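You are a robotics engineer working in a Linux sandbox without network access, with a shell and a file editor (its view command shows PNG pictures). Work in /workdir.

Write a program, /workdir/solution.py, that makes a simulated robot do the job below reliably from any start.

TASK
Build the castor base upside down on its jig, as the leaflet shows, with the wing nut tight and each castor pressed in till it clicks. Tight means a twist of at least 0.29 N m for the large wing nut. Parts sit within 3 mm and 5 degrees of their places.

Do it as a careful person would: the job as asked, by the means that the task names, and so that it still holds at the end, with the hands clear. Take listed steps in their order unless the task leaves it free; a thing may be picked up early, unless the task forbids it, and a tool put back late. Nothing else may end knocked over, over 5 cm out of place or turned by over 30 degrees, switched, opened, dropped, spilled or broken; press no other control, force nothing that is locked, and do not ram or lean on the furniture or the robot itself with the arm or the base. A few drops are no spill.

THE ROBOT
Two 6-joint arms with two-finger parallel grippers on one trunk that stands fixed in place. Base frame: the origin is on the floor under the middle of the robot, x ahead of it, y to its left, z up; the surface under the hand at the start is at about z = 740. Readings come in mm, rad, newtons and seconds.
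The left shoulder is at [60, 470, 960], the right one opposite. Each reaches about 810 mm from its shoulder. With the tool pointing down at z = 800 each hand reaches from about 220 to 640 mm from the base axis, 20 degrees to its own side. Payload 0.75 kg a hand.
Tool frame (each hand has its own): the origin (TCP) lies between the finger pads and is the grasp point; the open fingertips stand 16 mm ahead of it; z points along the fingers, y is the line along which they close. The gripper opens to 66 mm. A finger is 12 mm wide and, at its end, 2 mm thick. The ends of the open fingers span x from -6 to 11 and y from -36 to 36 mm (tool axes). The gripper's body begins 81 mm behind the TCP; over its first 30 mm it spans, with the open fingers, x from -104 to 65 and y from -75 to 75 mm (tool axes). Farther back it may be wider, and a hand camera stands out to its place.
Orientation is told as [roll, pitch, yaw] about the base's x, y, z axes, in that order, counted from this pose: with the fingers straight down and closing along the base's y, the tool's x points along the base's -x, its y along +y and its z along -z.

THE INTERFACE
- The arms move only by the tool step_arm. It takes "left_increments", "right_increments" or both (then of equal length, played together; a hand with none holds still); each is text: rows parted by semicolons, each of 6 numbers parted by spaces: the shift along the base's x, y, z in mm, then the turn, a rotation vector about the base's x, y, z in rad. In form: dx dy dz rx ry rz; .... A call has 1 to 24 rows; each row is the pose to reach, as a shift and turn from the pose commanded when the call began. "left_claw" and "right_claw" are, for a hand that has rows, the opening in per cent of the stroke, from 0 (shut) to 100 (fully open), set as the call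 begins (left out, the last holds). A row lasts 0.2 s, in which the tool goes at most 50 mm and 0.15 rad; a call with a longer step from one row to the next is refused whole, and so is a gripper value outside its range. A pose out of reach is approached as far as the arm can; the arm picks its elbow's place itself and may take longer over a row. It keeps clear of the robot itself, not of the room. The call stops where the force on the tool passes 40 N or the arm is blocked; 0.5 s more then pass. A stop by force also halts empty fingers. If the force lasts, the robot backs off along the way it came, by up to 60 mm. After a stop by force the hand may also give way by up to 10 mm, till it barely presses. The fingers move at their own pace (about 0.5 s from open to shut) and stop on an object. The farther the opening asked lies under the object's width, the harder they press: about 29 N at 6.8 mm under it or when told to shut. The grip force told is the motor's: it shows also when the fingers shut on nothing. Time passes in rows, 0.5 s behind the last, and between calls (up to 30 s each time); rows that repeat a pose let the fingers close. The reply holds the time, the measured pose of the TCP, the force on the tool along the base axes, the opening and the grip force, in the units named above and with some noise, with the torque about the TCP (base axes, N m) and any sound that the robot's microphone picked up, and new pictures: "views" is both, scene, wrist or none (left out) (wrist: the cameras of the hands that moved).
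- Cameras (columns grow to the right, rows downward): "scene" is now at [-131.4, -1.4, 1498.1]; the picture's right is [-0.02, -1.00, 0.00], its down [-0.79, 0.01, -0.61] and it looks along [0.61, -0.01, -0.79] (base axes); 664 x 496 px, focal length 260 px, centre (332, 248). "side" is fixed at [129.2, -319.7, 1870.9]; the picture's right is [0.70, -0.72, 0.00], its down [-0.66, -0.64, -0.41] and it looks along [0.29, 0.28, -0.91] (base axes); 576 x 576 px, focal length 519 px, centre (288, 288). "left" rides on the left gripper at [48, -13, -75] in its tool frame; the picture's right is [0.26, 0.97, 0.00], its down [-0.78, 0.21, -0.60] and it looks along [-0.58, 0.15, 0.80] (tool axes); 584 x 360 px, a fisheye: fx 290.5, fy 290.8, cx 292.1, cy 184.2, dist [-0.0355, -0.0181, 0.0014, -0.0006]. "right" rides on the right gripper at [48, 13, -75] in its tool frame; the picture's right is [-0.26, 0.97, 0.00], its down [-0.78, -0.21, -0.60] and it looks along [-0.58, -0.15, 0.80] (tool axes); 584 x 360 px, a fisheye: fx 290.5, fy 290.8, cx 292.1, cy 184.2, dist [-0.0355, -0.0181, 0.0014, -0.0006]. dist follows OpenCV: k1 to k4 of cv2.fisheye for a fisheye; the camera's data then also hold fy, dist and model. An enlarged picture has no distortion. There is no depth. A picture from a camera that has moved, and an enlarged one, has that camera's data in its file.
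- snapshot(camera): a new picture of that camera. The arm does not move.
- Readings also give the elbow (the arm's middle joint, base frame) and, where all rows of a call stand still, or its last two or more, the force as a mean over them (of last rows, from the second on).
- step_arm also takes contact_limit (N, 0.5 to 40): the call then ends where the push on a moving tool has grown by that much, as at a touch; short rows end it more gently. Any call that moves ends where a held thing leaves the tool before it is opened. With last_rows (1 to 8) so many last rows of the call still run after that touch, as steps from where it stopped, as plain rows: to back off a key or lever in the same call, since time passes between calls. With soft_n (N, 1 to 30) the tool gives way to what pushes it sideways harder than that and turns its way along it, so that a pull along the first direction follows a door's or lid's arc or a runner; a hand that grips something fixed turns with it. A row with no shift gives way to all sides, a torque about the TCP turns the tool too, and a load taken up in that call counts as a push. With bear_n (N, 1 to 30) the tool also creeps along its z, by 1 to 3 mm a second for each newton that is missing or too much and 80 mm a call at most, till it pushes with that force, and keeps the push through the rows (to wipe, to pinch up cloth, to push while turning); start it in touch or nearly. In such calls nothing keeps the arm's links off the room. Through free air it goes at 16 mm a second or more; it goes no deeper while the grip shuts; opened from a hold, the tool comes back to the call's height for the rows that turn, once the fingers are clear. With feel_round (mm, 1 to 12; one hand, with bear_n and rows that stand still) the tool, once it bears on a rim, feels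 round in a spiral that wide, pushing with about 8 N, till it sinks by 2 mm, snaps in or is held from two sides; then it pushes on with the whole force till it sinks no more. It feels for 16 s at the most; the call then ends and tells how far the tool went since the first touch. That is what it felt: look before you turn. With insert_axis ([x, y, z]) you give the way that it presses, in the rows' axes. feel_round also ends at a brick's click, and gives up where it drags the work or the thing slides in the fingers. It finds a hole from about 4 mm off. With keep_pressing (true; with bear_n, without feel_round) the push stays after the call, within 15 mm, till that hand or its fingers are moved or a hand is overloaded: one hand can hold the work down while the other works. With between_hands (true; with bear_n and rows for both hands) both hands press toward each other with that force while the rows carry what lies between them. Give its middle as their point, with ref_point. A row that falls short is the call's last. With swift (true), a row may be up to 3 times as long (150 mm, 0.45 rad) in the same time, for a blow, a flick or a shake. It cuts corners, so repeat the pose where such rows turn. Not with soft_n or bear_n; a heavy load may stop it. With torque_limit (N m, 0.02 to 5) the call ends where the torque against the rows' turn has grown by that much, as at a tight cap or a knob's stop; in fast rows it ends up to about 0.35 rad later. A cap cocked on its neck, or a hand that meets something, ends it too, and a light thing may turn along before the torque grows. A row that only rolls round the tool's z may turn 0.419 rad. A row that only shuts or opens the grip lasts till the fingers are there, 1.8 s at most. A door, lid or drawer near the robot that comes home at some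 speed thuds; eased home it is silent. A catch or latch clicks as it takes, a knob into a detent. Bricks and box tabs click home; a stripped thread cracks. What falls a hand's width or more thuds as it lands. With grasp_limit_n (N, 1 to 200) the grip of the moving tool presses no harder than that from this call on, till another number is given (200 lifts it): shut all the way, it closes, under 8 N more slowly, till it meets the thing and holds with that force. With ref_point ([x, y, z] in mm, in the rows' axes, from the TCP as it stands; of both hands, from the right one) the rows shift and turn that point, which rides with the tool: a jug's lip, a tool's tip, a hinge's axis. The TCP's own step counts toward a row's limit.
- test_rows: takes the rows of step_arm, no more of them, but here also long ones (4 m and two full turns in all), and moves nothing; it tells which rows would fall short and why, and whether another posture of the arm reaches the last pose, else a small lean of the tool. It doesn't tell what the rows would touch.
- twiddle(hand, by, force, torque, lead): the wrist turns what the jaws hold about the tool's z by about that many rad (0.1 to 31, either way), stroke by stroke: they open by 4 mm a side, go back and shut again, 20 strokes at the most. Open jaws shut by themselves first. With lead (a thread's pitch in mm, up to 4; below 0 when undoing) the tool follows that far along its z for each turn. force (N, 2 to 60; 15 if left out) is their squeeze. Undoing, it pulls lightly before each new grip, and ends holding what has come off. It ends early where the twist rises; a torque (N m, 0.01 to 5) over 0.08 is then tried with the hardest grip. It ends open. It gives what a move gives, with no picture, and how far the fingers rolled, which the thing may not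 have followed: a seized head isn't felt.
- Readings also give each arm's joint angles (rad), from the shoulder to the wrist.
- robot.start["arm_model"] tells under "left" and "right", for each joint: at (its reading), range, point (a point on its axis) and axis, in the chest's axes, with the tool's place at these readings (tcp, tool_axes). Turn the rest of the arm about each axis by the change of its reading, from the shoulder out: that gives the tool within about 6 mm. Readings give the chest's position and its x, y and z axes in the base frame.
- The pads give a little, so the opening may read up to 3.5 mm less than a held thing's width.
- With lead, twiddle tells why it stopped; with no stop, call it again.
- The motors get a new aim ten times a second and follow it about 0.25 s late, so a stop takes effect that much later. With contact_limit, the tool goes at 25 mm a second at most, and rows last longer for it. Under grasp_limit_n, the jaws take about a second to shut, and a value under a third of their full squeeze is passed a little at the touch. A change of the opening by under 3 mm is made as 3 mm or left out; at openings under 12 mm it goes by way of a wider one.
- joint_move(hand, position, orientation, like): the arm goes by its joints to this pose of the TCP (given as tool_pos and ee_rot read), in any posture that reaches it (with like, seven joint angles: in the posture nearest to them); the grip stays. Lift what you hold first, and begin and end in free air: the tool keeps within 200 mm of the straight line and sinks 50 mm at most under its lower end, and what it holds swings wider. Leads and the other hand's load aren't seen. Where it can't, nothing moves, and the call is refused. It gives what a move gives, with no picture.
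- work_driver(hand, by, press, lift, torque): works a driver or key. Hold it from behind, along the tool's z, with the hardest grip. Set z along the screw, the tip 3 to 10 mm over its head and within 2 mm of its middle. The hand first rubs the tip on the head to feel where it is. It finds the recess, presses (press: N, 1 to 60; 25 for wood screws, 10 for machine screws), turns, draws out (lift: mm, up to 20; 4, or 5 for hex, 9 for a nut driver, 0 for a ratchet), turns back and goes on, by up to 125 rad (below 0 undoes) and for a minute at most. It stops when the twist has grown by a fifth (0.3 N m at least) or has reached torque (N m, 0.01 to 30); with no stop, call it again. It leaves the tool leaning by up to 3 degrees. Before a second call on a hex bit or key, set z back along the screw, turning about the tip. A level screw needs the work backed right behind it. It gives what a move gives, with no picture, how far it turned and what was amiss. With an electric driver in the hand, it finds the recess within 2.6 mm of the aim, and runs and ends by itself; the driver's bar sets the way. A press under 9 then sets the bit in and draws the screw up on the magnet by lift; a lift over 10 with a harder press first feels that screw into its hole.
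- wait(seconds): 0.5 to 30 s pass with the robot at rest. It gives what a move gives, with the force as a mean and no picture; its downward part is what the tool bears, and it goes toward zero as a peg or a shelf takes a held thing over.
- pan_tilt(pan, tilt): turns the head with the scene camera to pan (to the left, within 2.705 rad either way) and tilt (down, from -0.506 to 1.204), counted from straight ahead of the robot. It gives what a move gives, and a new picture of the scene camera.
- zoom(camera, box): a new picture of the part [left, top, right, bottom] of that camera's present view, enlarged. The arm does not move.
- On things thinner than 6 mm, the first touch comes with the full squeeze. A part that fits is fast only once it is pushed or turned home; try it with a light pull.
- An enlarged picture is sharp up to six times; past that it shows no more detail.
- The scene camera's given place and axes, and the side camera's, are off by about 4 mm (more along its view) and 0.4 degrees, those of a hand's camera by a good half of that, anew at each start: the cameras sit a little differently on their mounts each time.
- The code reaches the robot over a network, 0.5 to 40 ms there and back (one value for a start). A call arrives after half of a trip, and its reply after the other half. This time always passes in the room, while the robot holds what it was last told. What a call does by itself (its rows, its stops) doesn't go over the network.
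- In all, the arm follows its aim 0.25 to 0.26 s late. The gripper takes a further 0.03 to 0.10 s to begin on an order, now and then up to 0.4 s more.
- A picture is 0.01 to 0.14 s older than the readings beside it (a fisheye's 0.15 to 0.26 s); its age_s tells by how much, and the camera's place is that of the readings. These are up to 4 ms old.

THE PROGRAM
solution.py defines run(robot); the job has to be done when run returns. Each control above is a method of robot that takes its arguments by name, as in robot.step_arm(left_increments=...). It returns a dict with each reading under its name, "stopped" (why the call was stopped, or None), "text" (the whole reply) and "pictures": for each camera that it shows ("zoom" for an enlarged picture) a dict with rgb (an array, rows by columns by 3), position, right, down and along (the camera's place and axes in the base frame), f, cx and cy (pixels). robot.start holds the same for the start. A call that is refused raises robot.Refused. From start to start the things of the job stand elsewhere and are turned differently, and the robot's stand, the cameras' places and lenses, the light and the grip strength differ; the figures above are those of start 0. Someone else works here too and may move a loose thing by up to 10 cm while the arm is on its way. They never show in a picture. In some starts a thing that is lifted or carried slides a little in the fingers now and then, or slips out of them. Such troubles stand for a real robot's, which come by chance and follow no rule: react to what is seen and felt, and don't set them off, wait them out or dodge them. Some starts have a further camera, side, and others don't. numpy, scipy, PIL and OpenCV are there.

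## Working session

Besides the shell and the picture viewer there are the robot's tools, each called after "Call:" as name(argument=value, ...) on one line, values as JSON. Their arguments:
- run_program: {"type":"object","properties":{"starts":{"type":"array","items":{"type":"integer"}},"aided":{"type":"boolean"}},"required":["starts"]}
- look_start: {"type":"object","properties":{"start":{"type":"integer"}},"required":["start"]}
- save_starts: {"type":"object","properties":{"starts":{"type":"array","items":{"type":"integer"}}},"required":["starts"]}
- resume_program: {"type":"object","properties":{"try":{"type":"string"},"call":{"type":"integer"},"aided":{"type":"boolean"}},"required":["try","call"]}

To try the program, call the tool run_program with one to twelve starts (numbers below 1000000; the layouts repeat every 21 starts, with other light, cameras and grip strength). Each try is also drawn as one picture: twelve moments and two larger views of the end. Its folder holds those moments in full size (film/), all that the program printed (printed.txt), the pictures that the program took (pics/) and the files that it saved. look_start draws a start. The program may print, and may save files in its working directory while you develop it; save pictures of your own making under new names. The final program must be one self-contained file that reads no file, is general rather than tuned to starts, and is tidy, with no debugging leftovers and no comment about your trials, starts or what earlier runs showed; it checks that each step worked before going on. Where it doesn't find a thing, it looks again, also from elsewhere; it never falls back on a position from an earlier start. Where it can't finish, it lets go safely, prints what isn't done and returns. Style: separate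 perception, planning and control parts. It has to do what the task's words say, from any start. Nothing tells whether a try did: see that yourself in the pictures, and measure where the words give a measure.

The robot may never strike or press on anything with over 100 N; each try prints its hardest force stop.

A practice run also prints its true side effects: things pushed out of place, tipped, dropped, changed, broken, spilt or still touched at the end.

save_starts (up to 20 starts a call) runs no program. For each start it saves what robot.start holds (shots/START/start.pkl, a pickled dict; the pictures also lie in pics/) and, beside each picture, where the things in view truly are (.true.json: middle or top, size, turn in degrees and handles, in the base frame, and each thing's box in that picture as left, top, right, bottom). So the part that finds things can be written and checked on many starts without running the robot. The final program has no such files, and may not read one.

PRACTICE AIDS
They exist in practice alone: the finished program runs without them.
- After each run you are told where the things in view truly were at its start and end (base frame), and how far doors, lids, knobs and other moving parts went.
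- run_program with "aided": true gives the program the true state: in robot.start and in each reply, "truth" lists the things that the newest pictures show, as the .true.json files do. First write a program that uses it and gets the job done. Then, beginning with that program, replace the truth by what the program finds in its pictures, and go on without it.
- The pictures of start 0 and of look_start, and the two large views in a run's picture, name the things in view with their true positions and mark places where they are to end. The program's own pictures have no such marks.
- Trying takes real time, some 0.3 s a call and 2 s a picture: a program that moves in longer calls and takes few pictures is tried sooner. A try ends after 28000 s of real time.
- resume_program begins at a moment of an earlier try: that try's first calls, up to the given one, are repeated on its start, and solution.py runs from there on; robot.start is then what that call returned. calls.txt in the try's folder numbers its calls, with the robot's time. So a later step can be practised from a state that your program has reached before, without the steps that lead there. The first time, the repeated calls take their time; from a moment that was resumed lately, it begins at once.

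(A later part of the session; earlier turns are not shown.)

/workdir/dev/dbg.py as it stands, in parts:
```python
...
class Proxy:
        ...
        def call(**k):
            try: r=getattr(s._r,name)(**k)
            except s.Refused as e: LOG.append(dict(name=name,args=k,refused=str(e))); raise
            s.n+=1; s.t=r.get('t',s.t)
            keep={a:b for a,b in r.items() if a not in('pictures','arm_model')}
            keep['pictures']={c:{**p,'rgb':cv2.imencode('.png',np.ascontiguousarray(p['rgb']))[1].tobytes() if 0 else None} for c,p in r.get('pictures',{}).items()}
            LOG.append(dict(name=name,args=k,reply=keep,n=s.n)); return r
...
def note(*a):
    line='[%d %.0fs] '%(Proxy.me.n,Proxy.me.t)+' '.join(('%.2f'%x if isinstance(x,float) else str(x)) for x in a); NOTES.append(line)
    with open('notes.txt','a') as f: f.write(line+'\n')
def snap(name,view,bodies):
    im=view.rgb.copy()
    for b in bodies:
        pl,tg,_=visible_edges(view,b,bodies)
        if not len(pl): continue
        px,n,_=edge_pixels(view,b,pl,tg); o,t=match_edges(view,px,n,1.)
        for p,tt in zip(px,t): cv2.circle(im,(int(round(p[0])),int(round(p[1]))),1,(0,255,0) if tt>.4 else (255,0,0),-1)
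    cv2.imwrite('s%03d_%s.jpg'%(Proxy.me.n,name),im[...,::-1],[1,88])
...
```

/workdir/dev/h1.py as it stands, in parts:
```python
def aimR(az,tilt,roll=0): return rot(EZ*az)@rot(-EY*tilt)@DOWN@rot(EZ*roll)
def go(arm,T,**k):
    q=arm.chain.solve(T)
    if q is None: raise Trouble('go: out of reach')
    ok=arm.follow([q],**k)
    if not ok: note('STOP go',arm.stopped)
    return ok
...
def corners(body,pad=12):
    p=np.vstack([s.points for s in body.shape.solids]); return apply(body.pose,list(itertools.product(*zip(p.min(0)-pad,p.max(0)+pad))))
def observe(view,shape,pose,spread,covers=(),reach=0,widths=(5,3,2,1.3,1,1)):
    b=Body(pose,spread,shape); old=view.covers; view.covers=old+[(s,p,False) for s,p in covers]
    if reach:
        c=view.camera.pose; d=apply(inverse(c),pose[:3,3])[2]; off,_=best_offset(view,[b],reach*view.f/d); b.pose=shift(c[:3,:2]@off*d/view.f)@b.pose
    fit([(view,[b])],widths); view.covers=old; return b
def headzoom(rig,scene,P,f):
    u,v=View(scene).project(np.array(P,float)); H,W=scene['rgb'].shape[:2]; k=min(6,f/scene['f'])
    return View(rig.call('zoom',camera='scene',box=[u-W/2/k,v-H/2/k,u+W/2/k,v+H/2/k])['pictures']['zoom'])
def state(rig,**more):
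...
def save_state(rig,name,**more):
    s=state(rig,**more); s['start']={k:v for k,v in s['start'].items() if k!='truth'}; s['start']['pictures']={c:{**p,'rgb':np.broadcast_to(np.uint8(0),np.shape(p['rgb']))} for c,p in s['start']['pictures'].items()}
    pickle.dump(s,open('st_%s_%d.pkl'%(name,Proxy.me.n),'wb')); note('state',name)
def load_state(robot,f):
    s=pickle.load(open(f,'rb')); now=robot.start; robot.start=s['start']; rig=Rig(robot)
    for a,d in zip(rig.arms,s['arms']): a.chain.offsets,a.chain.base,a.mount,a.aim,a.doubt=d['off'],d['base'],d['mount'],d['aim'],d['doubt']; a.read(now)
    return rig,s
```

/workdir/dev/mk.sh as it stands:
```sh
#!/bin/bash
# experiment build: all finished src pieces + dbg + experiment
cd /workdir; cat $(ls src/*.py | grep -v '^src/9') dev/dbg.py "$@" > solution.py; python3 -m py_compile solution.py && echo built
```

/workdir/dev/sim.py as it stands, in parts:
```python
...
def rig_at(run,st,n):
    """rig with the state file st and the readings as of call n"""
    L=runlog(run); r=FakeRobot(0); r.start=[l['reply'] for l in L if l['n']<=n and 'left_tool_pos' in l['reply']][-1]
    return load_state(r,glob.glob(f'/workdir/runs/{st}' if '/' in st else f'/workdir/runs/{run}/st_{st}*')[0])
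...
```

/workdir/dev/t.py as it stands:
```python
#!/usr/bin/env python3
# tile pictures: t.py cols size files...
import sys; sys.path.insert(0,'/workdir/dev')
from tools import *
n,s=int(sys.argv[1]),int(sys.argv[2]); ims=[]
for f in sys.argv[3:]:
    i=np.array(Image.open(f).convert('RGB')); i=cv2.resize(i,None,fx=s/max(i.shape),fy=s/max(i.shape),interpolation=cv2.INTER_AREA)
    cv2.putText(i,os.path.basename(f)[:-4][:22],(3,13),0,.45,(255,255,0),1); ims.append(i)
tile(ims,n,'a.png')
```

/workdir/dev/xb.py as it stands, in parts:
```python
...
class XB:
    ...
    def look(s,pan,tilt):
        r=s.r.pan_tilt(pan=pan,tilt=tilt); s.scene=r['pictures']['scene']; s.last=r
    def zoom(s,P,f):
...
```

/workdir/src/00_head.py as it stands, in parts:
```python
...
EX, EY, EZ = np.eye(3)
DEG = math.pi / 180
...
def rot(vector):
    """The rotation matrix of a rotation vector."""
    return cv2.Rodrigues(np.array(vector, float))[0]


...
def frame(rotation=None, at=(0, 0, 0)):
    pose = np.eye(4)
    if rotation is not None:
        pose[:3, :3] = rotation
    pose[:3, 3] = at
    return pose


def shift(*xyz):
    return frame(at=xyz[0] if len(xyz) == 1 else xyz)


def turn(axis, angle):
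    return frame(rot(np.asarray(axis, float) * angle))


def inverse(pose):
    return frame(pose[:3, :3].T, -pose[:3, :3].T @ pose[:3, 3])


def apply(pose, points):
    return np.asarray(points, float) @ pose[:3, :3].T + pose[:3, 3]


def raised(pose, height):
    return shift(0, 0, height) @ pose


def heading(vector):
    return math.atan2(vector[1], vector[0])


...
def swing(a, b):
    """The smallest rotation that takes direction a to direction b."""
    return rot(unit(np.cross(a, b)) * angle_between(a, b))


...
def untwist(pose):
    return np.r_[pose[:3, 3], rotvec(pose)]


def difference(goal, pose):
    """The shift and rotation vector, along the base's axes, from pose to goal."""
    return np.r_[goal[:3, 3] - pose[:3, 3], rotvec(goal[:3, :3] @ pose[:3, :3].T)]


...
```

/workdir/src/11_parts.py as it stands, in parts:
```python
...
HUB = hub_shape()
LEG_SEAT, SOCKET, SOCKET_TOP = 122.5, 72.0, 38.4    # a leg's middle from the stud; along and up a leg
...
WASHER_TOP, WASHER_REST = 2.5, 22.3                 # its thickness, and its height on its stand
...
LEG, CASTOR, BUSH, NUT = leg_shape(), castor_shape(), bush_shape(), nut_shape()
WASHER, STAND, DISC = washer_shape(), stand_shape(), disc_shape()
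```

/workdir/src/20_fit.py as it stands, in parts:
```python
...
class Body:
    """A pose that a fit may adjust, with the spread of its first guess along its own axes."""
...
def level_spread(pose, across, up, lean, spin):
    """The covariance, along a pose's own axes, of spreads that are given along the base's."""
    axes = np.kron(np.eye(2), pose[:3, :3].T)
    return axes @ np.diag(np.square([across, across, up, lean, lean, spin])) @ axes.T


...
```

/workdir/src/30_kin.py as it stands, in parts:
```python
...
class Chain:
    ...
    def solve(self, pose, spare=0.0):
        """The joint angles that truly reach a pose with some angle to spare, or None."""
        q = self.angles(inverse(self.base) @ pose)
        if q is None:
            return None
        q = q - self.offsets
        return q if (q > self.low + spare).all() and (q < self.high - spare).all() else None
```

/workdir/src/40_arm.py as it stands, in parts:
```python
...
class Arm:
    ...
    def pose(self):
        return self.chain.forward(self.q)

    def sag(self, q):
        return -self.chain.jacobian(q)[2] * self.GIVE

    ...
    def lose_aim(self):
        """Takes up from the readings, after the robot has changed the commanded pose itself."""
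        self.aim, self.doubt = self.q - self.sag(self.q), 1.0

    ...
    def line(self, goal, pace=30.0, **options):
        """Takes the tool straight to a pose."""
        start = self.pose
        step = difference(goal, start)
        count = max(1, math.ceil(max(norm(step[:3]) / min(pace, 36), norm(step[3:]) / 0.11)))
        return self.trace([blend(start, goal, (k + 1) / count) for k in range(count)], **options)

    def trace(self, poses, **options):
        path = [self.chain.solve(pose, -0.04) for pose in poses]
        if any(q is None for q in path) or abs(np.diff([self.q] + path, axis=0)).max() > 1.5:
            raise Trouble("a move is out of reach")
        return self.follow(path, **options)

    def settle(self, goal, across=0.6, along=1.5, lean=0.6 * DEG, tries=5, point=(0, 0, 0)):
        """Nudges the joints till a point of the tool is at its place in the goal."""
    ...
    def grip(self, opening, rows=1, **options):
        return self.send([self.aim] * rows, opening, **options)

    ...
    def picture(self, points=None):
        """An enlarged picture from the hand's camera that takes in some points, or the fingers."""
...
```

View /workdir/viz/a.png

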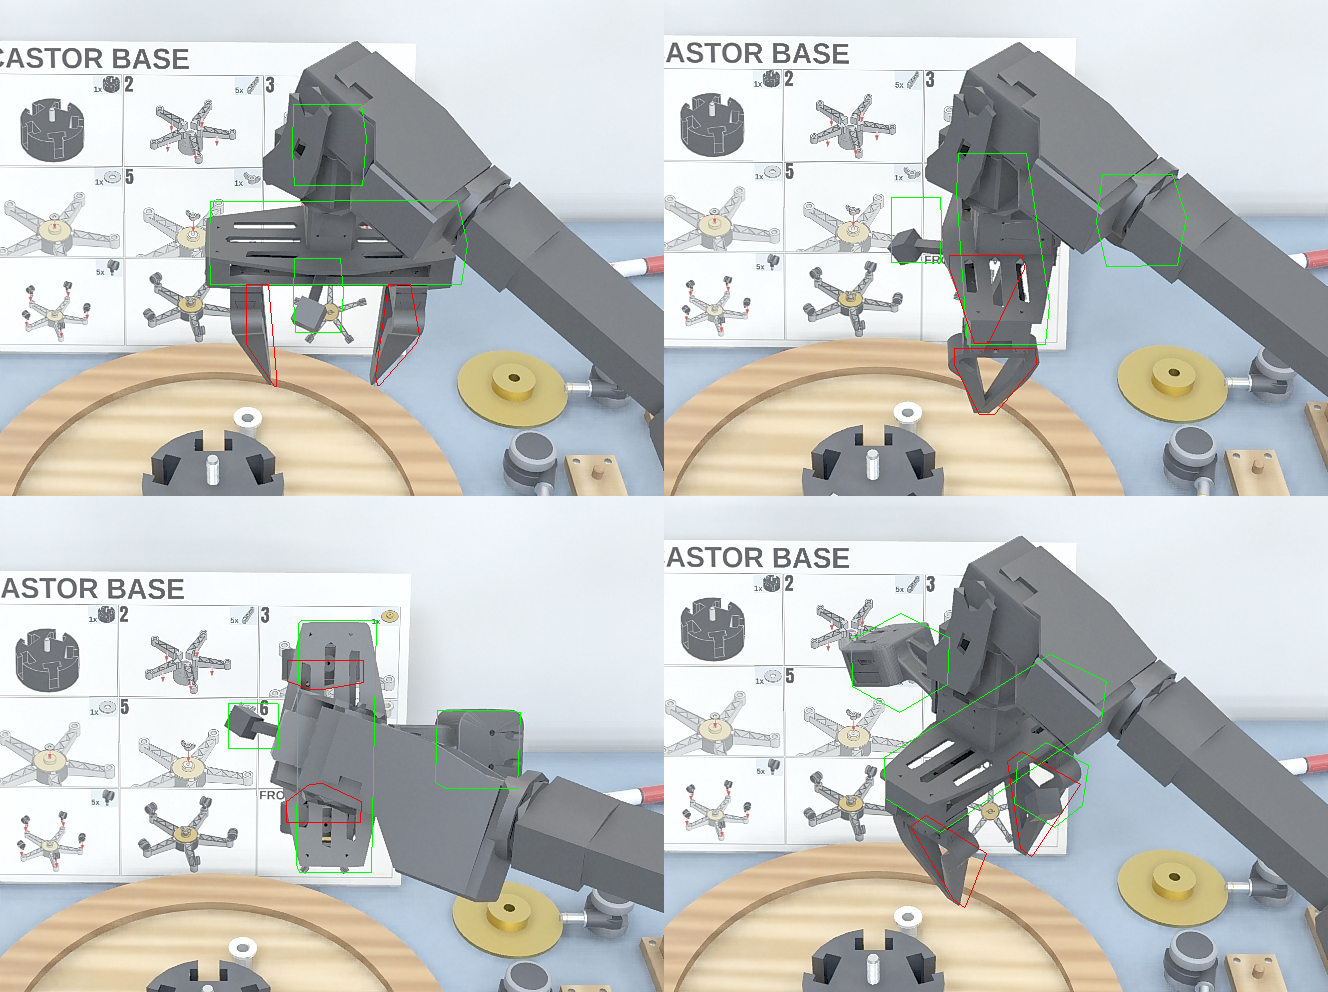

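```bash
cd /workdir; cat >> dev/h1.py <<'EOF'
PAD=np.array([3.8,0,12.])
def at_pad(R,p): return frame(R,np.array(p,float)-R@PAD)
def back(T,d): return T@shift(0,0,-d)
def pick(arm,shape,pose,R,pt,opening,name,spin=1e-3,covers=(),lift=70,held_spread=[1,.7,1,.05,.08,.05]):
    """R: tool axes in the world, pt: pad point in the thing's frame"""
    T=at_pad(R,apply(pose,pt)); go(arm,raised(back(T,70),60),opening=opening); arm.line(back(T,65)); v=arm.picture(corners(Body(pose,None,shape)))
    b=observe(v,shape,pose,level_spread(pose,4,1.,.005,spin),reach=8,covers=covers); snap(name,v,[b]); note(name,b.support,b.seen,difference(b.pose,pose)*U)
    R=rot(EZ*difference(b.pose,pose)[5])@R; pose=b.pose; T=at_pad(R,apply(pose,pt))
    arm.line(raised(back(T,10),15)); arm.line(T,pace=10); note('miss',difference(T,arm.pose)*U); arm.settle(T,1,1.2,1.5*DEG,tries=2); note('miss',difference(T,arm.pose)*U,arm.force)
    arm.grip(0,4); note('grip',arm.opening,arm.squeeze,difference(T,arm.pose)*U); held=inverse(arm.pose)@pose; held=shift(0,-apply(held,pt)[1],0)@held
    p=arm.pose; arm.trace([raised(p,z) for z in(5,10,20,40,lift)]); note('lift',arm.opening,arm.force)
    return look_held(arm,shape,held,name+'_held',held_spread)
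def look_held(arm,shape,held,name,spread):
    v=arm.picture(corners(Body(arm.pose@held,None,shape))); b=observe(v,shape,arm.pose@held,spread,reach=2); snap(name,v,[b]); note(name,b.support,b.seen,untwist(inverse(held)@inverse(arm.pose)@b.pose)*U,np.sqrt(np.diag(b.covariance))*U)
    return inverse(arm.pose)@b.pose
def level_goal(arm,held,R,p):
    """tool pose near orientation R with the held thing upright at p"""
    own=R@held[:3,:3]; return frame(swing(own[:,2],EZ)@own,p)@inverse(held)
EOF
cat > dev/e_2.py <<'EOF'
def main(robot):
    rig,s=load_state(robot,'/workdir/runs/009_start0/st_leg1_56.pkl'); L,R=rig.arms; H=s['hub']; o=np.array([-3.6,3.3,0])
    scene=rig.call('pan_tilt',pan=0,tilt=.85)['pictures']['scene']
    az=heading(H[:3,3]-R.chain.shoulder); t=25*DEG; legp=H@turn(EZ,144*DEG)@shift(LEG_SEAT,0,22); cov=[(LEG,legp)]
    def put(shape,held,name,zs,opening):
        nonlocal H
        goal=lambda z:level_goal(R,held,aimR(az,t),apply(H,[0,0,z]))
        go(R,goal(160)); R.line(goal(115)); v=R.picture(); h=observe(v,HUB,H,level_spread(H,1.5,1,.004,.005),covers=cov+[(shape,R.pose@held)],widths=(3,2,1.3,1,1)); snap(name+'_hub',v,[h]); note('hub',h.support,h.seen,difference(h.pose,H)*U,np.sqrt(np.diag(h.covariance))*U); H=h.pose
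        held=look_held(R,shape,held,name+'_h2',[.7,.4,.7,.02,.04,.02])
        pt=held[:3,3]; R.line(goal(94),pace=10); R.settle(goal(93),.4,1.5,.7*DEG,point=pt); note('at',untwist(inverse(H)@R.pose@held)*U,R.force)
        headzoom(rig,scene,apply(H,[0,0,80]),1560)
        for z in zs:
            R.line(goal(z),pace=4,free=False); note('down',z,R.stopped,untwist(inverse(H)@R.pose@held)*U,R.force)
        R.picture(); headzoom(rig,scene,apply(H,[0,0,80]),1560)
        return held
    held=pick(R,DISC,shift(np.array([670,-269,740])+o),aimR(18*DEG,t),[0,0,12],58,'disc',lift=110)
    put(DISC,held,'disc',(84,72,58),58); R.grip(58,3); R.line(raised(R.pose,60)); R.picture(); cov.append((DISC,raised(H,62))); save_state(rig,'disc',hub=H)
    W=shift(np.array([330,-250,740])+o)
    held=pick(R,WASHER,raised(W,WASHER_REST),aimR(39*DEG,t),[0,0,1.5],48,'washer',covers=[(STAND,W)],lift=100)
    put(WASHER,held,'washer',(86,81),48); R.grip(48,3); R.line(raised(R.pose,60)); R.picture(); cov.append((WASHER,raised(H,78))); save_state(rig,'washer',hub=H)
    held=pick(R,NUT,frame(rot(EZ*.495),[291,-375,740]),aimR(.495,t),[0,0,9],44,'nut',spin=.1,lift=100)
    held=put(NUT,held,'nut',(88,84,80),44); save_state(rig,'nuton',hub=H,held=held)
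    held=look_held(R,NUT,held,'nut_h3',[.7,.4,.7,.04,.06,.04])
    R.grip(44,3); R.line(raised(R.pose,40)); p=R.picture(corners(Body(raised(H,80),None,NUT))); headzoom(rig,scene,apply(H,[0,0,80]),1560)
EOF
dev/mk.sh dev/h1.py dev/e_2.py
```

```text
built
```

Call:
resume_program(try="009_start0", call=56)

```text
start 0: the program ran to its end; ended at 116 s after 30 calls; force stops 0; side effects: none; picture: runs/010_start0/film.png
truly, at the start (base frame, mm): stool leg middle [405.0, 237.0, 760.0], turned 5.0 degrees; castor bush middle [279.0, -311.0, 752.0], turned 180.0 degrees; stool leg middle [338.0, 379.0, 760.0], turned -111.0 degrees; castor bush middle [358.0, -165.0, 752.0], turned -89.0 degrees; stool leg middle [452.0, 390.0, 760.0], turned 89.0 degrees; castor bush middle [290.0, -134.0, 750.0], turned -36.0 degrees; stool leg middle [514.0, 373.0, 760.0], turned 90.0 degrees; castor bush middle [597.0, -15.0, 764.0], turned 129.0 degrees; stool leg middle [646.0, 360.0, 760.0], turned -109.0 degrees; castor bush middle [484.0, -227.0, 752.0], turned 160.0 degrees; clamp disc middle [670.0, -269.0, 748.0], turned -97.0 degrees; clamp washer middle [330.0, -250.0, 763.0], turned -90.0 degrees; stool castor middle [293.0, -167.0, 761.0], turned 28.0 degrees; stool castor middle [663.0, -341.0, 761.0], turned -1.0 degrees; stool castor middle [448.0, -515.0, 761.0], turned 132.0 degrees; stool castor middle [536.0, -255.0, 761.0], turned 74.0 degrees
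truly, at the end (base frame, mm): stool leg middle [401.0, 86.0, 782.0], turned 144.0 degrees; castor bush middle [279.0, -311.0, 752.0], turned 180.0 degrees; stool leg middle [338.0, 379.0, 760.0], turned -111.0 degrees; castor bush middle [358.0, -165.0, 752.0], turned -89.0 degrees; stool leg middle [452.0, 390.0, 760.0], turned 89.0 degrees; castor bush middle [290.0, -134.0, 750.0], turned -36.0 degrees; stool leg middle [514.0, 373.0, 760.0], turned 90.0 degrees; castor bush middle [597.0, -15.0, 764.0], turned 129.0 degrees; stool leg middle [646.0, 360.0, 760.0], turned -109.0 degrees; castor bush middle [484.0, -227.0, 752.0], turned 160.0 degrees; clamp disc middle [501.0, 15.0, 810.0], turned -67.0 degrees; clamp washer middle [330.0, -250.0, 763.0], turned -90.0 degrees; stool castor middle [293.0, -167.0, 761.0], turned 28.0 degrees; stool castor middle [669.0, -364.0, 761.0], turned -1.0 degrees; stool castor middle [448.0, -515.0, 761.0], turned 132.0 degrees; stool castor middle [536.0, -255.0, 761.0], turned 74.0 degrees
l last):
  File "solution.py", line 963, in run
    try: main(Proxy(robot))
         ~~~~^^^^^^^^^^^^^^
  File "solution.py", line 1048, in main
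    held=pick(R,WASHER,raised(W,WASHER_REST),aimR(39*DEG,t),[0,0,1.5],48,'washer',covers=[(STAND,W)],lift=100)
  File "solution.py", line 1017, in pick
    T=at_pad(R,apply(pose,pt)); go(arm,raised(back(T,70),60),opening=opening); arm.line(back(T,65)); v=arm.picture(corners(Body(pose,None,shape)))
                                                                               ~~~~~~~~^^^^^^^^^^^^
  File "solution.py", line 855, in line
    return self.trace([blend(start, goal, (k + 1) / count) for k in range(count)], **options)
           ~~~~~~~~~~^^^^^^^^^^^^^^^^^^^^^^^^^^^^^^^^^^^^^^^^^^^^^^^^^^^^^^^^^^^^^^^^^^^^^^^^
  File "solution.py", line 860, in trace
    raise Trouble("a move is out of reach")
<run_path>.Trouble: a move is out of reach
```

```bash
cd /workdir; cat runs/010_start0/notes.txt; ls runs/010_start0 | tr '\n' ' '; head -3 runs/010_start0/calls.txt; tail -2 runs/010_start0/calls.txt;  dev/t.py 3 450 runs/010_start0/s*_{disc,disc_held,disc_hub}.jpg $(ls runs/010_start0/pics/*zoom.png | tail -4 | sed -n '1p;2p;4p')
```

```text
[4 88s] disc 0.78 329 [ 1.72  0.98  0.73  0.1  -0.03  0.  ]
[6 91s] miss [-1.17 -0.69 -0.97  0.14  0.21 -0.09]
[7 92s] miss [ 0.11 -0.54 -0.05  0.15 -0.21 -0.07] [-3.8 -1.2 -0.1]
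[8 94s] grip 39.50 29.10 [-0.01  0.08 -1.24  0.3  -0.35 -0.07]
[9 96s] lift 39.50 [ 2.7  1.2 -6.4]
[10 96s] disc_held 0.75 284 [ 0.38  0.12  0.21  0.32 -0.92 -0.  ] [0.05 0.04 0.08 0.15 0.14 2.86]
[13 100s] hub 0.77 185 [-0.21 -0.66 -1.18  0.05  0.02 -0.07] [0.13 0.1  0.16 0.07 0.08 0.12]
[14 100s] disc_h2 0.69 284 [-0.03 -0.    0.04  0.08  0.02  0.  ] [0.05 0.04 0.08 0.15 0.14 1.15]
[20 105s] at [-0.55  0.66 92.77  0.09 -0.02 29.31] [ 0.9  1.1 -3.1]
[22 107s] down 84 False [-0.86 -1.18 83.21 -0.28  0.01 29.04] [-5.6 -4.6 -2. ]
[23 108s] down 72 False [-0.58 -0.92 73.11 -0.41  0.02 29.43] [-0.9 -1.5 -1. ]
[24 110s] down 58 False [ 0.84  0.85 62.86  0.05 -0.33 29.05] [-3.4 -4.2  5.3]
[29 113s] state disc
calls.txt film film.png log.pkl notes.txt pics printed.txt s004_disc.jpg s010_disc_held.jpg s013_disc_hub.jpg s014_disc_h2.jpg solution.py st_disc_29.pkl 1 2.2 s step_arm
2 5.5 s step_arm
3 9.4 s step_arm
85 112.8 s zoom
86 115.8 s step_arm
```

View /workdir/viz/a.png

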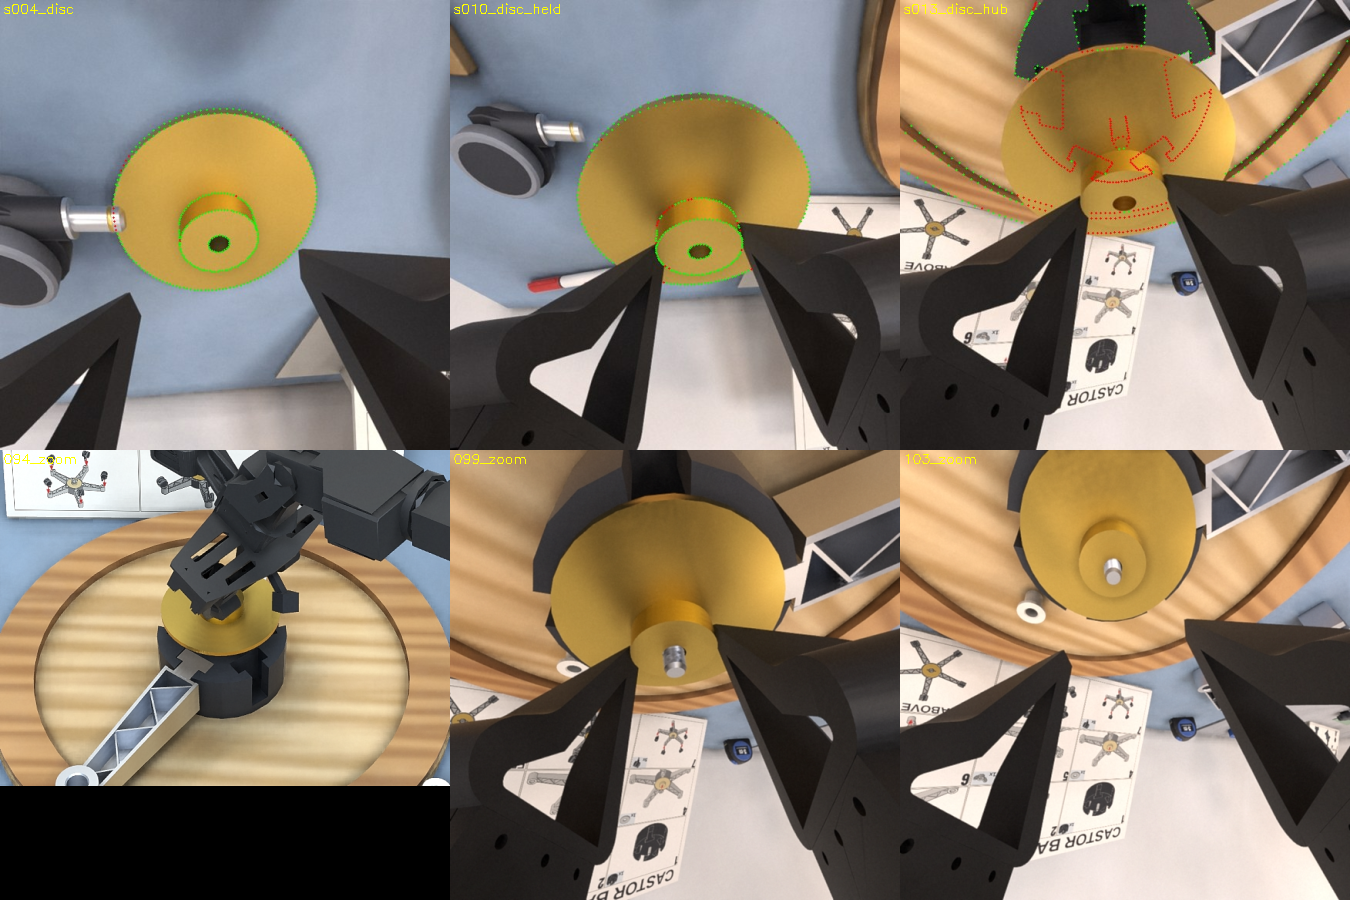

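```bash
cd /workdir; cat > dev/e_3.py <<'EOF'
def main(robot):
    rig,s=load_state(robot,'/workdir/runs/010_start0/st_disc_29.pkl'); L,R=rig.arms; H=s['hub']; o=np.array([-3.6,3.3,0])
    scene=rig.call('pan_tilt',pan=0,tilt=.85)['pictures']['scene']
    az=heading(H[:3,3]-R.chain.shoulder); t=22*DEG; legp=H@turn(EZ,144*DEG)@shift(LEG_SEAT,0,22); cov=[(LEG,legp),(DISC,raised(H,62))]
    def put(shape,held,name,zs,opening):
        nonlocal H
        goal=lambda z:level_goal(R,held,aimR(az,t),apply(H,[0,0,z]))
        go(R,goal(160)); R.line(goal(115)); v=R.picture(); h=observe(v,HUB,H,level_spread(H,1.5,1,.004,.005),covers=cov+[(shape,R.pose@held)],widths=(3,2,1.3,1,1)); snap(name+'_hub',v,[h]); note('hub',h.support,h.seen,difference(h.pose,H)*U,np.sqrt(np.diag(h.covariance))*U); H=h.pose
        held=look_held(R,shape,held,name+'_h2',[.7,.4,.7,.02,.04,.02])
        pt=held[:3,3]; R.line(goal(94),pace=10); R.settle(goal(93),.4,1.5,.7*DEG,point=pt); note('at',untwist(inverse(H)@R.pose@held)*U,R.force)
        for z in zs:
            R.line(goal(z),pace=4,free=False); note('down',z,R.stopped,untwist(inverse(H)@R.pose@held)*U,R.force)
        R.picture(corners(Body(raised(H,80),None,NUT)))
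        return held
    W=shift(np.array([330,-250,740])+o)
    held=pick(R,WASHER,raised(W,WASHER_REST),aimR(130*DEG,t),[0,0,1.5],48,'washer',covers=[(STAND,W)],lift=100)
    put(WASHER,held,'washer',(86,81),48); R.grip(48,3); R.line(raised(R.pose,60)); R.picture(corners(Body(raised(H,80),None,NUT))); cov.append((WASHER,raised(H,78))); save_state(rig,'washer',hub=H)
    N=frame(rot(EZ*.495),[291,-375,740]); t=0
    for a in (.495+math.pi,):
        Rp=aimR(a,22*DEG,0); note('q',R.chain.solve(at_pad(Rp,[291,-375,749])))
    t=22*DEG
    held=pick(R,NUT,N,aimR(.495+math.pi-.6,t),[0,0,9],44,'nut',spin=.1,lift=100)
    held=put(NUT,held,'nut',(88,84,80),44); save_state(rig,'nuton',hub=H,held=held)
    held=look_held(R,NUT,held,'nut_h3',[.7,.4,.7,.04,.06,.04])
    R.grip(44,3); R.line(raised(R.pose,40)); p=R.picture(corners(Body(raised(H,80),None,NUT))); headzoom(rig,scene,apply(H,[0,0,80]),1560)
EOF
dev/mk.sh dev/h1.py dev/e_3.py; cd dev; python3 -c "
from sim import *
rig,s=rig_at('010_start0','disc',29); R=rig.right
for a in (100,130,160): print(a,[R.chain.solve(T) for T0 in [at_pad(aimR(a*DEG,22*DEG),[326,-247,764])] for T in (T0,back(T0,65))])
for a in (-.6,0,.6): print(a,[R.chain.solve(T) for T0 in [at_pad(aimR(.495+math.pi+a,22*DEG),[291,-375,749])] for T in (T0,back(T0,65))])
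"
```

```text
built
100 [array([ 0.469,  0.369,  2.232,  0.786,  0.561, -1.889]), array([ 0.394,  0.176,  2.234,  0.61 ,  0.739, -1.746])]
130 [array([ 0.464,  0.445,  2.076,  0.572,  0.799, -2.182]), array([ 0.398,  0.302,  2.03 ,  0.478,  0.985, -2.114])]
160 [array([ 0.51 ,  0.517,  1.929,  0.381,  0.992, -2.478]), array([ 0.464,  0.415,  1.838,  0.331,  1.186, -2.442])]
-0.6 [array([ 0.258,  0.422,  2.221,  0.21 ,  0.88 , -2.878]), array([ 0.231,  0.292,  2.12 ,  0.173,  1.11 , -2.85 ])]
0 [None, None]
0.6 [array([ 0.529,  0.409,  2.249, -0.242,  0.847,  2.839]), array([ 0.568,  0.271,  2.155, -0.185,  1.078,  2.797])]
```

Call:
resume_program(try="010_start0", call=85)

```text
start 0: the program ran to its end; ended at 169 s after 48 calls; force stops 0; side effects: none; picture: runs/011_start0/film.png
truly, at the start (base frame, mm): stool leg middle [405.0, 237.0, 760.0], turned 5.0 degrees; castor bush middle [279.0, -311.0, 752.0], turned 180.0 degrees; stool leg middle [338.0, 379.0, 760.0], turned -111.0 degrees; castor bush middle [358.0, -165.0, 752.0], turned -89.0 degrees; stool leg middle [452.0, 390.0, 760.0], turned 89.0 degrees; castor bush middle [290.0, -134.0, 750.0], turned -36.0 degrees; stool leg middle [514.0, 373.0, 760.0], turned 90.0 degrees; castor bush middle [597.0, -15.0, 764.0], turned 129.0 degrees; stool leg middle [646.0, 360.0, 760.0], turned -109.0 degrees; castor bush middle [484.0, -227.0, 752.0], turned 160.0 degrees; clamp disc middle [670.0, -269.0, 748.0], turned -97.0 degrees; clamp washer middle [330.0, -250.0, 763.0], turned -90.0 degrees; stool castor middle [293.0, -167.0, 761.0], turned 28.0 degrees; stool castor middle [663.0, -341.0, 761.0], turned -1.0 degrees; stool castor middle [448.0, -515.0, 761.0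], turned 132.0 degrees; stool castor middle [536.0, -255.0, 761.0], turned 74.0 degrees
truly, at the end (base frame, mm): stool leg middle [401.0, 86.0, 782.0], turned 144.0 degrees; castor bush middle [279.0, -311.0, 752.0], turned 180.0 degrees; stool leg middle [338.0, 379.0, 760.0], turned -111.0 degrees; castor bush middle [358.0, -165.0, 752.0], turned -89.0 degrees; stool leg middle [452.0, 390.0, 760.0], turned 89.0 degrees; castor bush middle [290.0, -134.0, 750.0], turned -36.0 degrees; stool leg middle [514.0, 373.0, 760.0], turned 90.0 degrees; castor bush middle [597.0, -15.0, 764.0], turned 129.0 degrees; stool leg middle [646.0, 360.0, 760.0], turned -109.0 degrees; castor bush middle [484.0, -227.0, 752.0], turned 160.0 degrees; clamp disc middle [502.0, 15.0, 810.0], turned -67.0 degrees; clamp washer middle [501.0, 15.0, 819.0], turned -172.0 degrees; stool castor middle [293.0, -167.0, 761.0], turned 28.0 degrees; stool castor middle [669.0, -364.0, 761.0], turned -1.0 degrees; stool castor middle [448.0, -515.0, 761.0], turned 132.0 degrees; stool castor middle [536.0, -255.0, 761.0], turned 74.0 degrees
```

```bash
cd /workdir; cat runs/011_start0/notes.txt; Z=($(ls runs/011_start0/pics/*zoom.png | tail -11));  dev/t.py 4 350 runs/011_start0/s*_{washer,washer_held}.jpg ${Z[1]} runs/011_start0/s*_{nut,nut_held,nut_h3}.jpg ${Z[9]} ${Z[10]}
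```

```text
[4 118s] washer 0.81 105 [ 3.29 -2.44  0.52  0.03  0.05  0.  ]
[6 122s] miss [ 0.32 -0.07  0.84  0.15 -0.21  0.01]
[6 122s] miss [ 0.32 -0.07  0.84  0.15 -0.21  0.01] [0.9 0.  1.5]
[7 123s] grip 28.60 29.20 [-0.12 -0.97  1.44 -0.28 -0.02  0.07]
[8 125s] lift 28.60 [ 0.1  0.2 -2.6]
[9 125s] washer_held 0.74 111 [-0.34  0.41 -0.52 -0.31  0.79  0.  ] [0.1  0.16 0.16 0.28 0.28 2.87]
[12 130s] hub 0.76 275 [ 0.03 -0.08  0.73 -0.1   0.09 -0.06] [0.07 0.07 0.12 0.05 0.06 0.13]
[13 130s] washer_h2 0.80 111 [ 0.1  -0.1  -0.12 -0.02 -0.05  0.  ] [0.09 0.15 0.15 0.24 0.26 1.15]
[15 132s] at [  0.12  -0.3   91.54   0.24  -0.15 -82.51] [3.5 3.9 0.5]
[16 134s] down 86 False [  0.22   0.12  87.35   0.24  -0.14 -82.5 ] [-1.4 -2.   1.2]
[17 135s] down 81 False [  0.3    0.5   83.16   0.55  -0.04 -82.43] [-4.7 -5.4  1.2]
[21 138s] state washer
[21 138s] q None
[24 144s] nut 0.69 219 [ 1.05 -0.22 -0.23  0.18  0.05  0.18]
[26 147s] miss [ 0.4  -0.15 -0.47  0.01 -0.16  0.21]
[26 147s] miss [ 0.4  -0.15 -0.47  0.01 -0.16  0.21] [ 0.8 -0.8  1.9]
[27 148s] grip 21.80 28.80 [ 0.5  -0.16 -0.18  0.03 -0.05  0.15]
[28 150s] lift 21.80 [ 0.5 -0.1 -3.2]
[29 150s] nut_held 0.76 184 [ 0.77 -0.43  0.73  0.32 -0.12 -3.48] [0.16 0.1  0.15 0.25 0.22 0.2 ]
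[32 156s] hub 0.77 254 [-0.23  0.01 -1.23 -0.05  0.05  0.12] [0.1  0.08 0.13 0.06 0.07 0.16]
[33 156s] nut_h2 0.74 184 [ 0.21 -0.07 -0.04  0.24 -0.36 -0.45] [0.16 0.1  0.14 0.24 0.22 0.2 ]
[39 162s] at [   0.45   -0.52   94.78    0.06   -0.08 -102.04] [-5.1 -5.6 -1.4]
[40 163s] down 88 False [   0.38    0.24   89.22    0.49   -0.39 -101.95] [-1.6 -1.9 10.4]
[41 164s] down 84 False [   0.48    0.34   89.22    0.5    -0.39 -102.01] [-3.  -4.7 12.2]
[42 166s] down 80 False [   1.13    1.     88.04    1.01   -0.22 -102.06] [-3.8 -5.2 15.6]
[43 166s] state nuton
[44 166s] nut_h3 0.76 182 [ 0.55 -0.22  0.83 -0.11 -0.94  1.32] [0.15 0.1  0.14 0.24 0.22 0.2 ]
```

View /workdir/viz/a.png

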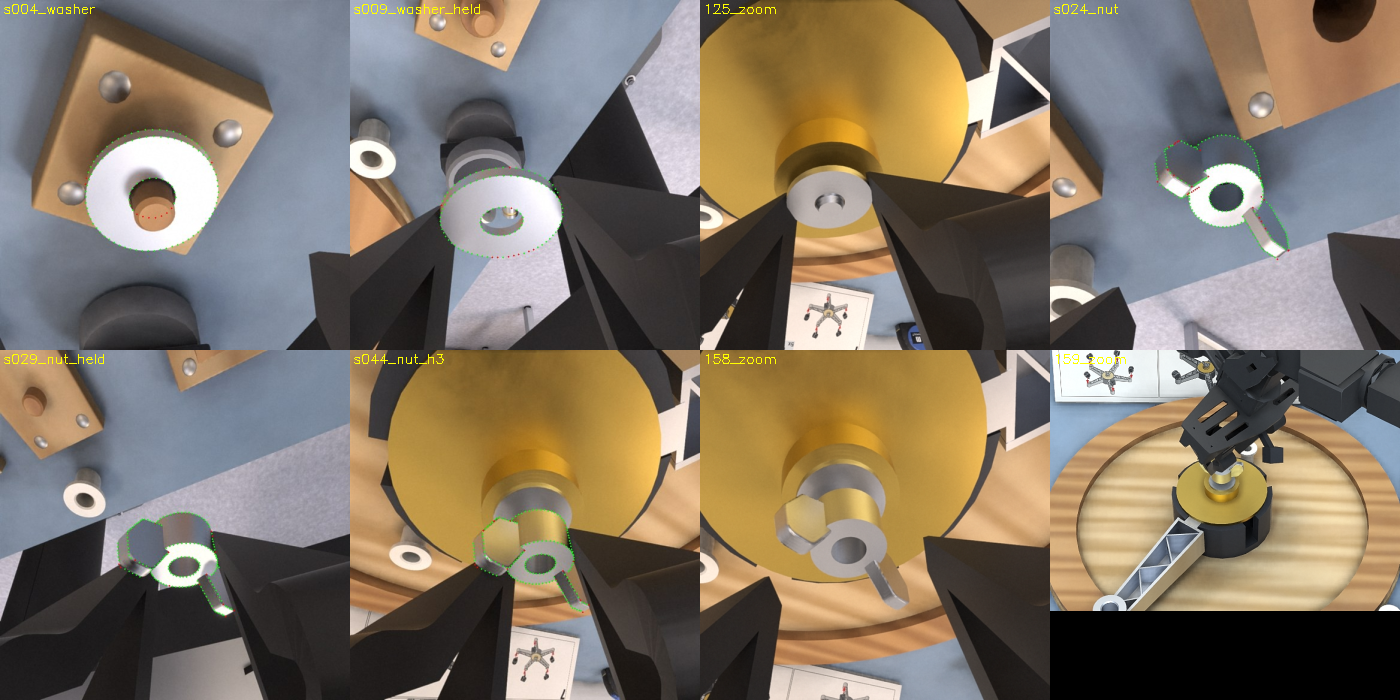

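```bash
cd /workdir; cat > dev/e_4.py <<'EOF'
def main(robot):
    rig,s=load_state(robot,'/workdir/runs/011_start0/st_nuton_43.pkl'); L,R=rig.arms; H=s['hub']; R.lose_aim(); R.aim=R.q-R.sag(R.q)
    az=heading(H[:3,3]-R.chain.shoulder); t=22*DEG; A=aimR(az,t); c=H[:3,3]
    N=H@shift(0,0,87.5)@turn(EZ,-101*DEG); TIP=np.array([3.8,0,16.2])
    def tip(a,z,r=20): return frame(A,c+[r*math.cos(a),r*math.sin(a),z]-A@TIP)
    def look(name):
        nonlocal N,H
        R.line(raised(back(frame(A,c+[0,0,125]-A@TIP),10),0),opening=66); v=R.picture(corners(Body(raised(H,62),None,DISC),20))
        h=observe(v,HUB,H,level_spread(H,1.5,1,.004,.05),covers=[(DISC,raised(H,62))],widths=(5,3,2,1.3,1,1)); H=h.pose
        d=observe(v,DISC,raised(H,62),level_spread(H,1,1,.004,.001),covers=[(NUT,N)],widths=(3,2,1.3,1,1))
        best=max((observe(v,NUT,N@turn(EZ,a),level_spread(N,1,3,.02,.2),widths=(8,5,3,2,1.3,1,1)) for a in np.arange(8)*math.pi/8),key=lambda b:b.support); N=best.pose; snap(name,v,[h,d,best])
        note(name,best.support,'nut on disc',(inverse(d.pose)@N)[:3,3],'lean',N[:2,2]*57,'yaw',heading(N[:,0])/DEG%180,'hub',heading(H[:,0])/DEG,h.support)
    look('n0'); z=87.5
    for k in range(5):
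        a0=heading(N[:,0])+math.pi/2; z=N[2,3]-740
        R.line(tip(a0,z+32),opening=0); R.line(tip(a0,z+13),pace=10); note('in',R.opening,difference(tip(a0,z+13),R.pose)*U,R.force)
        for part in range(2 if k<2 else 1):
            n=8 if k<2 else 24; step=math.pi/8 if k<2 else math.pi/6
            R.trace([tip(a0-step*(i+1),z+13) for i in range(n)],free=False); a0-=step*n; note('stir',R.stopped,difference(tip(a0,z+13),R.pose)*U,R.force)
        R.line(tip(a0+.3,z+13)); R.line(tip(a0+.3,z+35)); look('n%d'%(k+1)); save_state(rig,'stir',hub=H,nut=N)
EOF
dev/mk.sh dev/h1.py dev/e_4.py; tail -1 runs/011_start0/calls.txt
```

```text
built
133 168.6 s zoom
```

Call:
resume_program(try="011_start0", call=133)

```text
start 0: the program ran to its end; ended at 230 s after 42 calls; force stops 0; side effects: none; picture: runs/012_start0/film.png
truly, at the start (base frame, mm): stool leg middle [405.0, 237.0, 760.0], turned 5.0 degrees; castor bush middle [279.0, -311.0, 752.0], turned 180.0 degrees; stool leg middle [338.0, 379.0, 760.0], turned -111.0 degrees; castor bush middle [358.0, -165.0, 752.0], turned -89.0 degrees; stool leg middle [452.0, 390.0, 760.0], turned 89.0 degrees; castor bush middle [290.0, -134.0, 750.0], turned -36.0 degrees; stool leg middle [514.0, 373.0, 760.0], turned 90.0 degrees; castor bush middle [597.0, -15.0, 764.0], turned 129.0 degrees; stool leg middle [646.0, 360.0, 760.0], turned -109.0 degrees; castor bush middle [484.0, -227.0, 752.0], turned 160.0 degrees; clamp disc middle [670.0, -269.0, 748.0], turned -97.0 degrees; clamp washer middle [330.0, -250.0, 763.0], turned -90.0 degrees; stool castor middle [293.0, -167.0, 761.0], turned 28.0 degrees; stool castor middle [663.0, -341.0, 761.0], turned -1.0 degrees; stool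 castor middle [448.0, -515.0, 761.0], turned 132.0 degrees; stool castor middle [536.0, -255.0, 761.0], turned 74.0 degrees
truly, at the end (base frame, mm): stool leg middle [404.0, 91.0, 782.0], turned 142.0 degrees; castor bush middle [279.0, -311.0, 752.0], turned 180.0 degrees; stool leg middle [338.0, 379.0, 760.0], turned -111.0 degrees; castor bush middle [358.0, -165.0, 752.0], turned -89.0 degrees; stool leg middle [452.0, 390.0, 760.0], turned 89.0 degrees; castor bush middle [290.0, -134.0, 750.0], turned -36.0 degrees; stool leg middle [514.0, 373.0, 760.0], turned 90.0 degrees; castor bush middle [597.0, -15.0, 764.0], turned 129.0 degrees; stool leg middle [646.0, 360.0, 760.0], turned -109.0 degrees; castor bush middle [484.0, -227.0, 752.0], turned 160.0 degrees; clamp disc middle [500.0, 15.0, 810.0], turned -71.0 degrees; clamp washer middle [500.0, 15.0, 819.0], turned -177.0 degrees; stool castor middle [293.0, -167.0, 761.0], turned 28.0 degrees; stool castor middle [669.0, -364.0, 761.0], turned -1.0 degrees; stool castor middle [448.0, -515.0, 761.0], turned 132.0 degrees; stool castor middle [536.0, -255.0, 761.0], turned 74.0 degrees
```

```bash
cd /workdir; cat runs/012_start0/notes.txt;  dev/t.py 3 400 runs/012_start0/s*_n?.jpg
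```

```text
[2 170s] n0 0.74 nut on disc [-0.42 -0.24 25.54] lean [-0.21  0.35] yaw 80.18 hub 0.79 0.76
[4 173s] in 0.00 [-0.17  0.24 -0.86 -0.17  0.09  0.06] [-0.2 -0.3  1.4]
[5 175s] stir False [-10.75  11.07  -0.86   0.53   0.34   1.23] [ -5.3 -10.4   1.9]
[6 178s] stir False [ 6.54 -9.01 -3.36 -0.64  0.18 -0.95] [ 6.9 10.2  1. ]
[10 182s] n1 0.76 nut on disc [-0.55  0.02 25.21] lean [ 0.45 -0.51] yaw 167.33 hub -1.08 0.74
[10 182s] state stir
[12 185s] in 0.00 [-0.06 -0.57  3.08  0.08 -0.05 -0.1 ] [ 8.5  8.8 -1.1]
[13 187s] stir False [-1.92 -0.39  2.57  0.2  -0.09 -0.21] [ 7.   8.  -0.6]
[14 190s] stir False [ 4.03 -3.51 -1.69  0.02 -0.37 -0.52] [-6.9 -6.1 -1.6]
[18 193s] n2 0.71 nut on disc [-0.64 -0.4  25.13] lean [0.2  0.99] yaw 67.49 hub -1.07 0.73
[18 193s] state stir
[20 196s] in 0.00 [-1.68  0.57 -3.01 -0.17  0.14  0.22] [1.6 1.1 1.1]
[22 202s] stir False [-9.75  8.18 -4.54 -0.15  0.57  1.13] [-4.7 -8.1  1.6]
[26 206s] n3 0.75 nut on disc [-0.04 -0.15 24.77] lean [ 0.05 -0.57] yaw 177.23 hub -1.73 0.74
[26 206s] state stir
[28 208s] in 0.00 [ 0.31 -0.48 -1.81  0.06  0.34 -0.02] [0.1 0.  1.3]
[30 215s] stir False [ 1.51 -0.55  3.04  0.01 -0.28  0.08] [ 7.2  6.9 -1.5]
[34 218s] n4 0.77 nut on disc [ 0.75  0.09 23.93] lean [-0.41 -0.43] yaw 34.51 hub -2.43 0.76
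[34 218s] state stir
[36 221s] in 0.00 [ 0.16 -0.22  0.11 -0.04 -0.2  -0.06] [0.5 0.8 1.7]
[38 227s] stir False [ 5.99 -9.5  -3.54 -0.46  0.28 -0.84] [7.3 8.7 1.9]
[42 230s] n5 0.70 nut on disc [ 0.73 -0.32 23.43] lean [0.   0.48] yaw 70.82 hub -2.88 0.75
[42 230s] state stir
```

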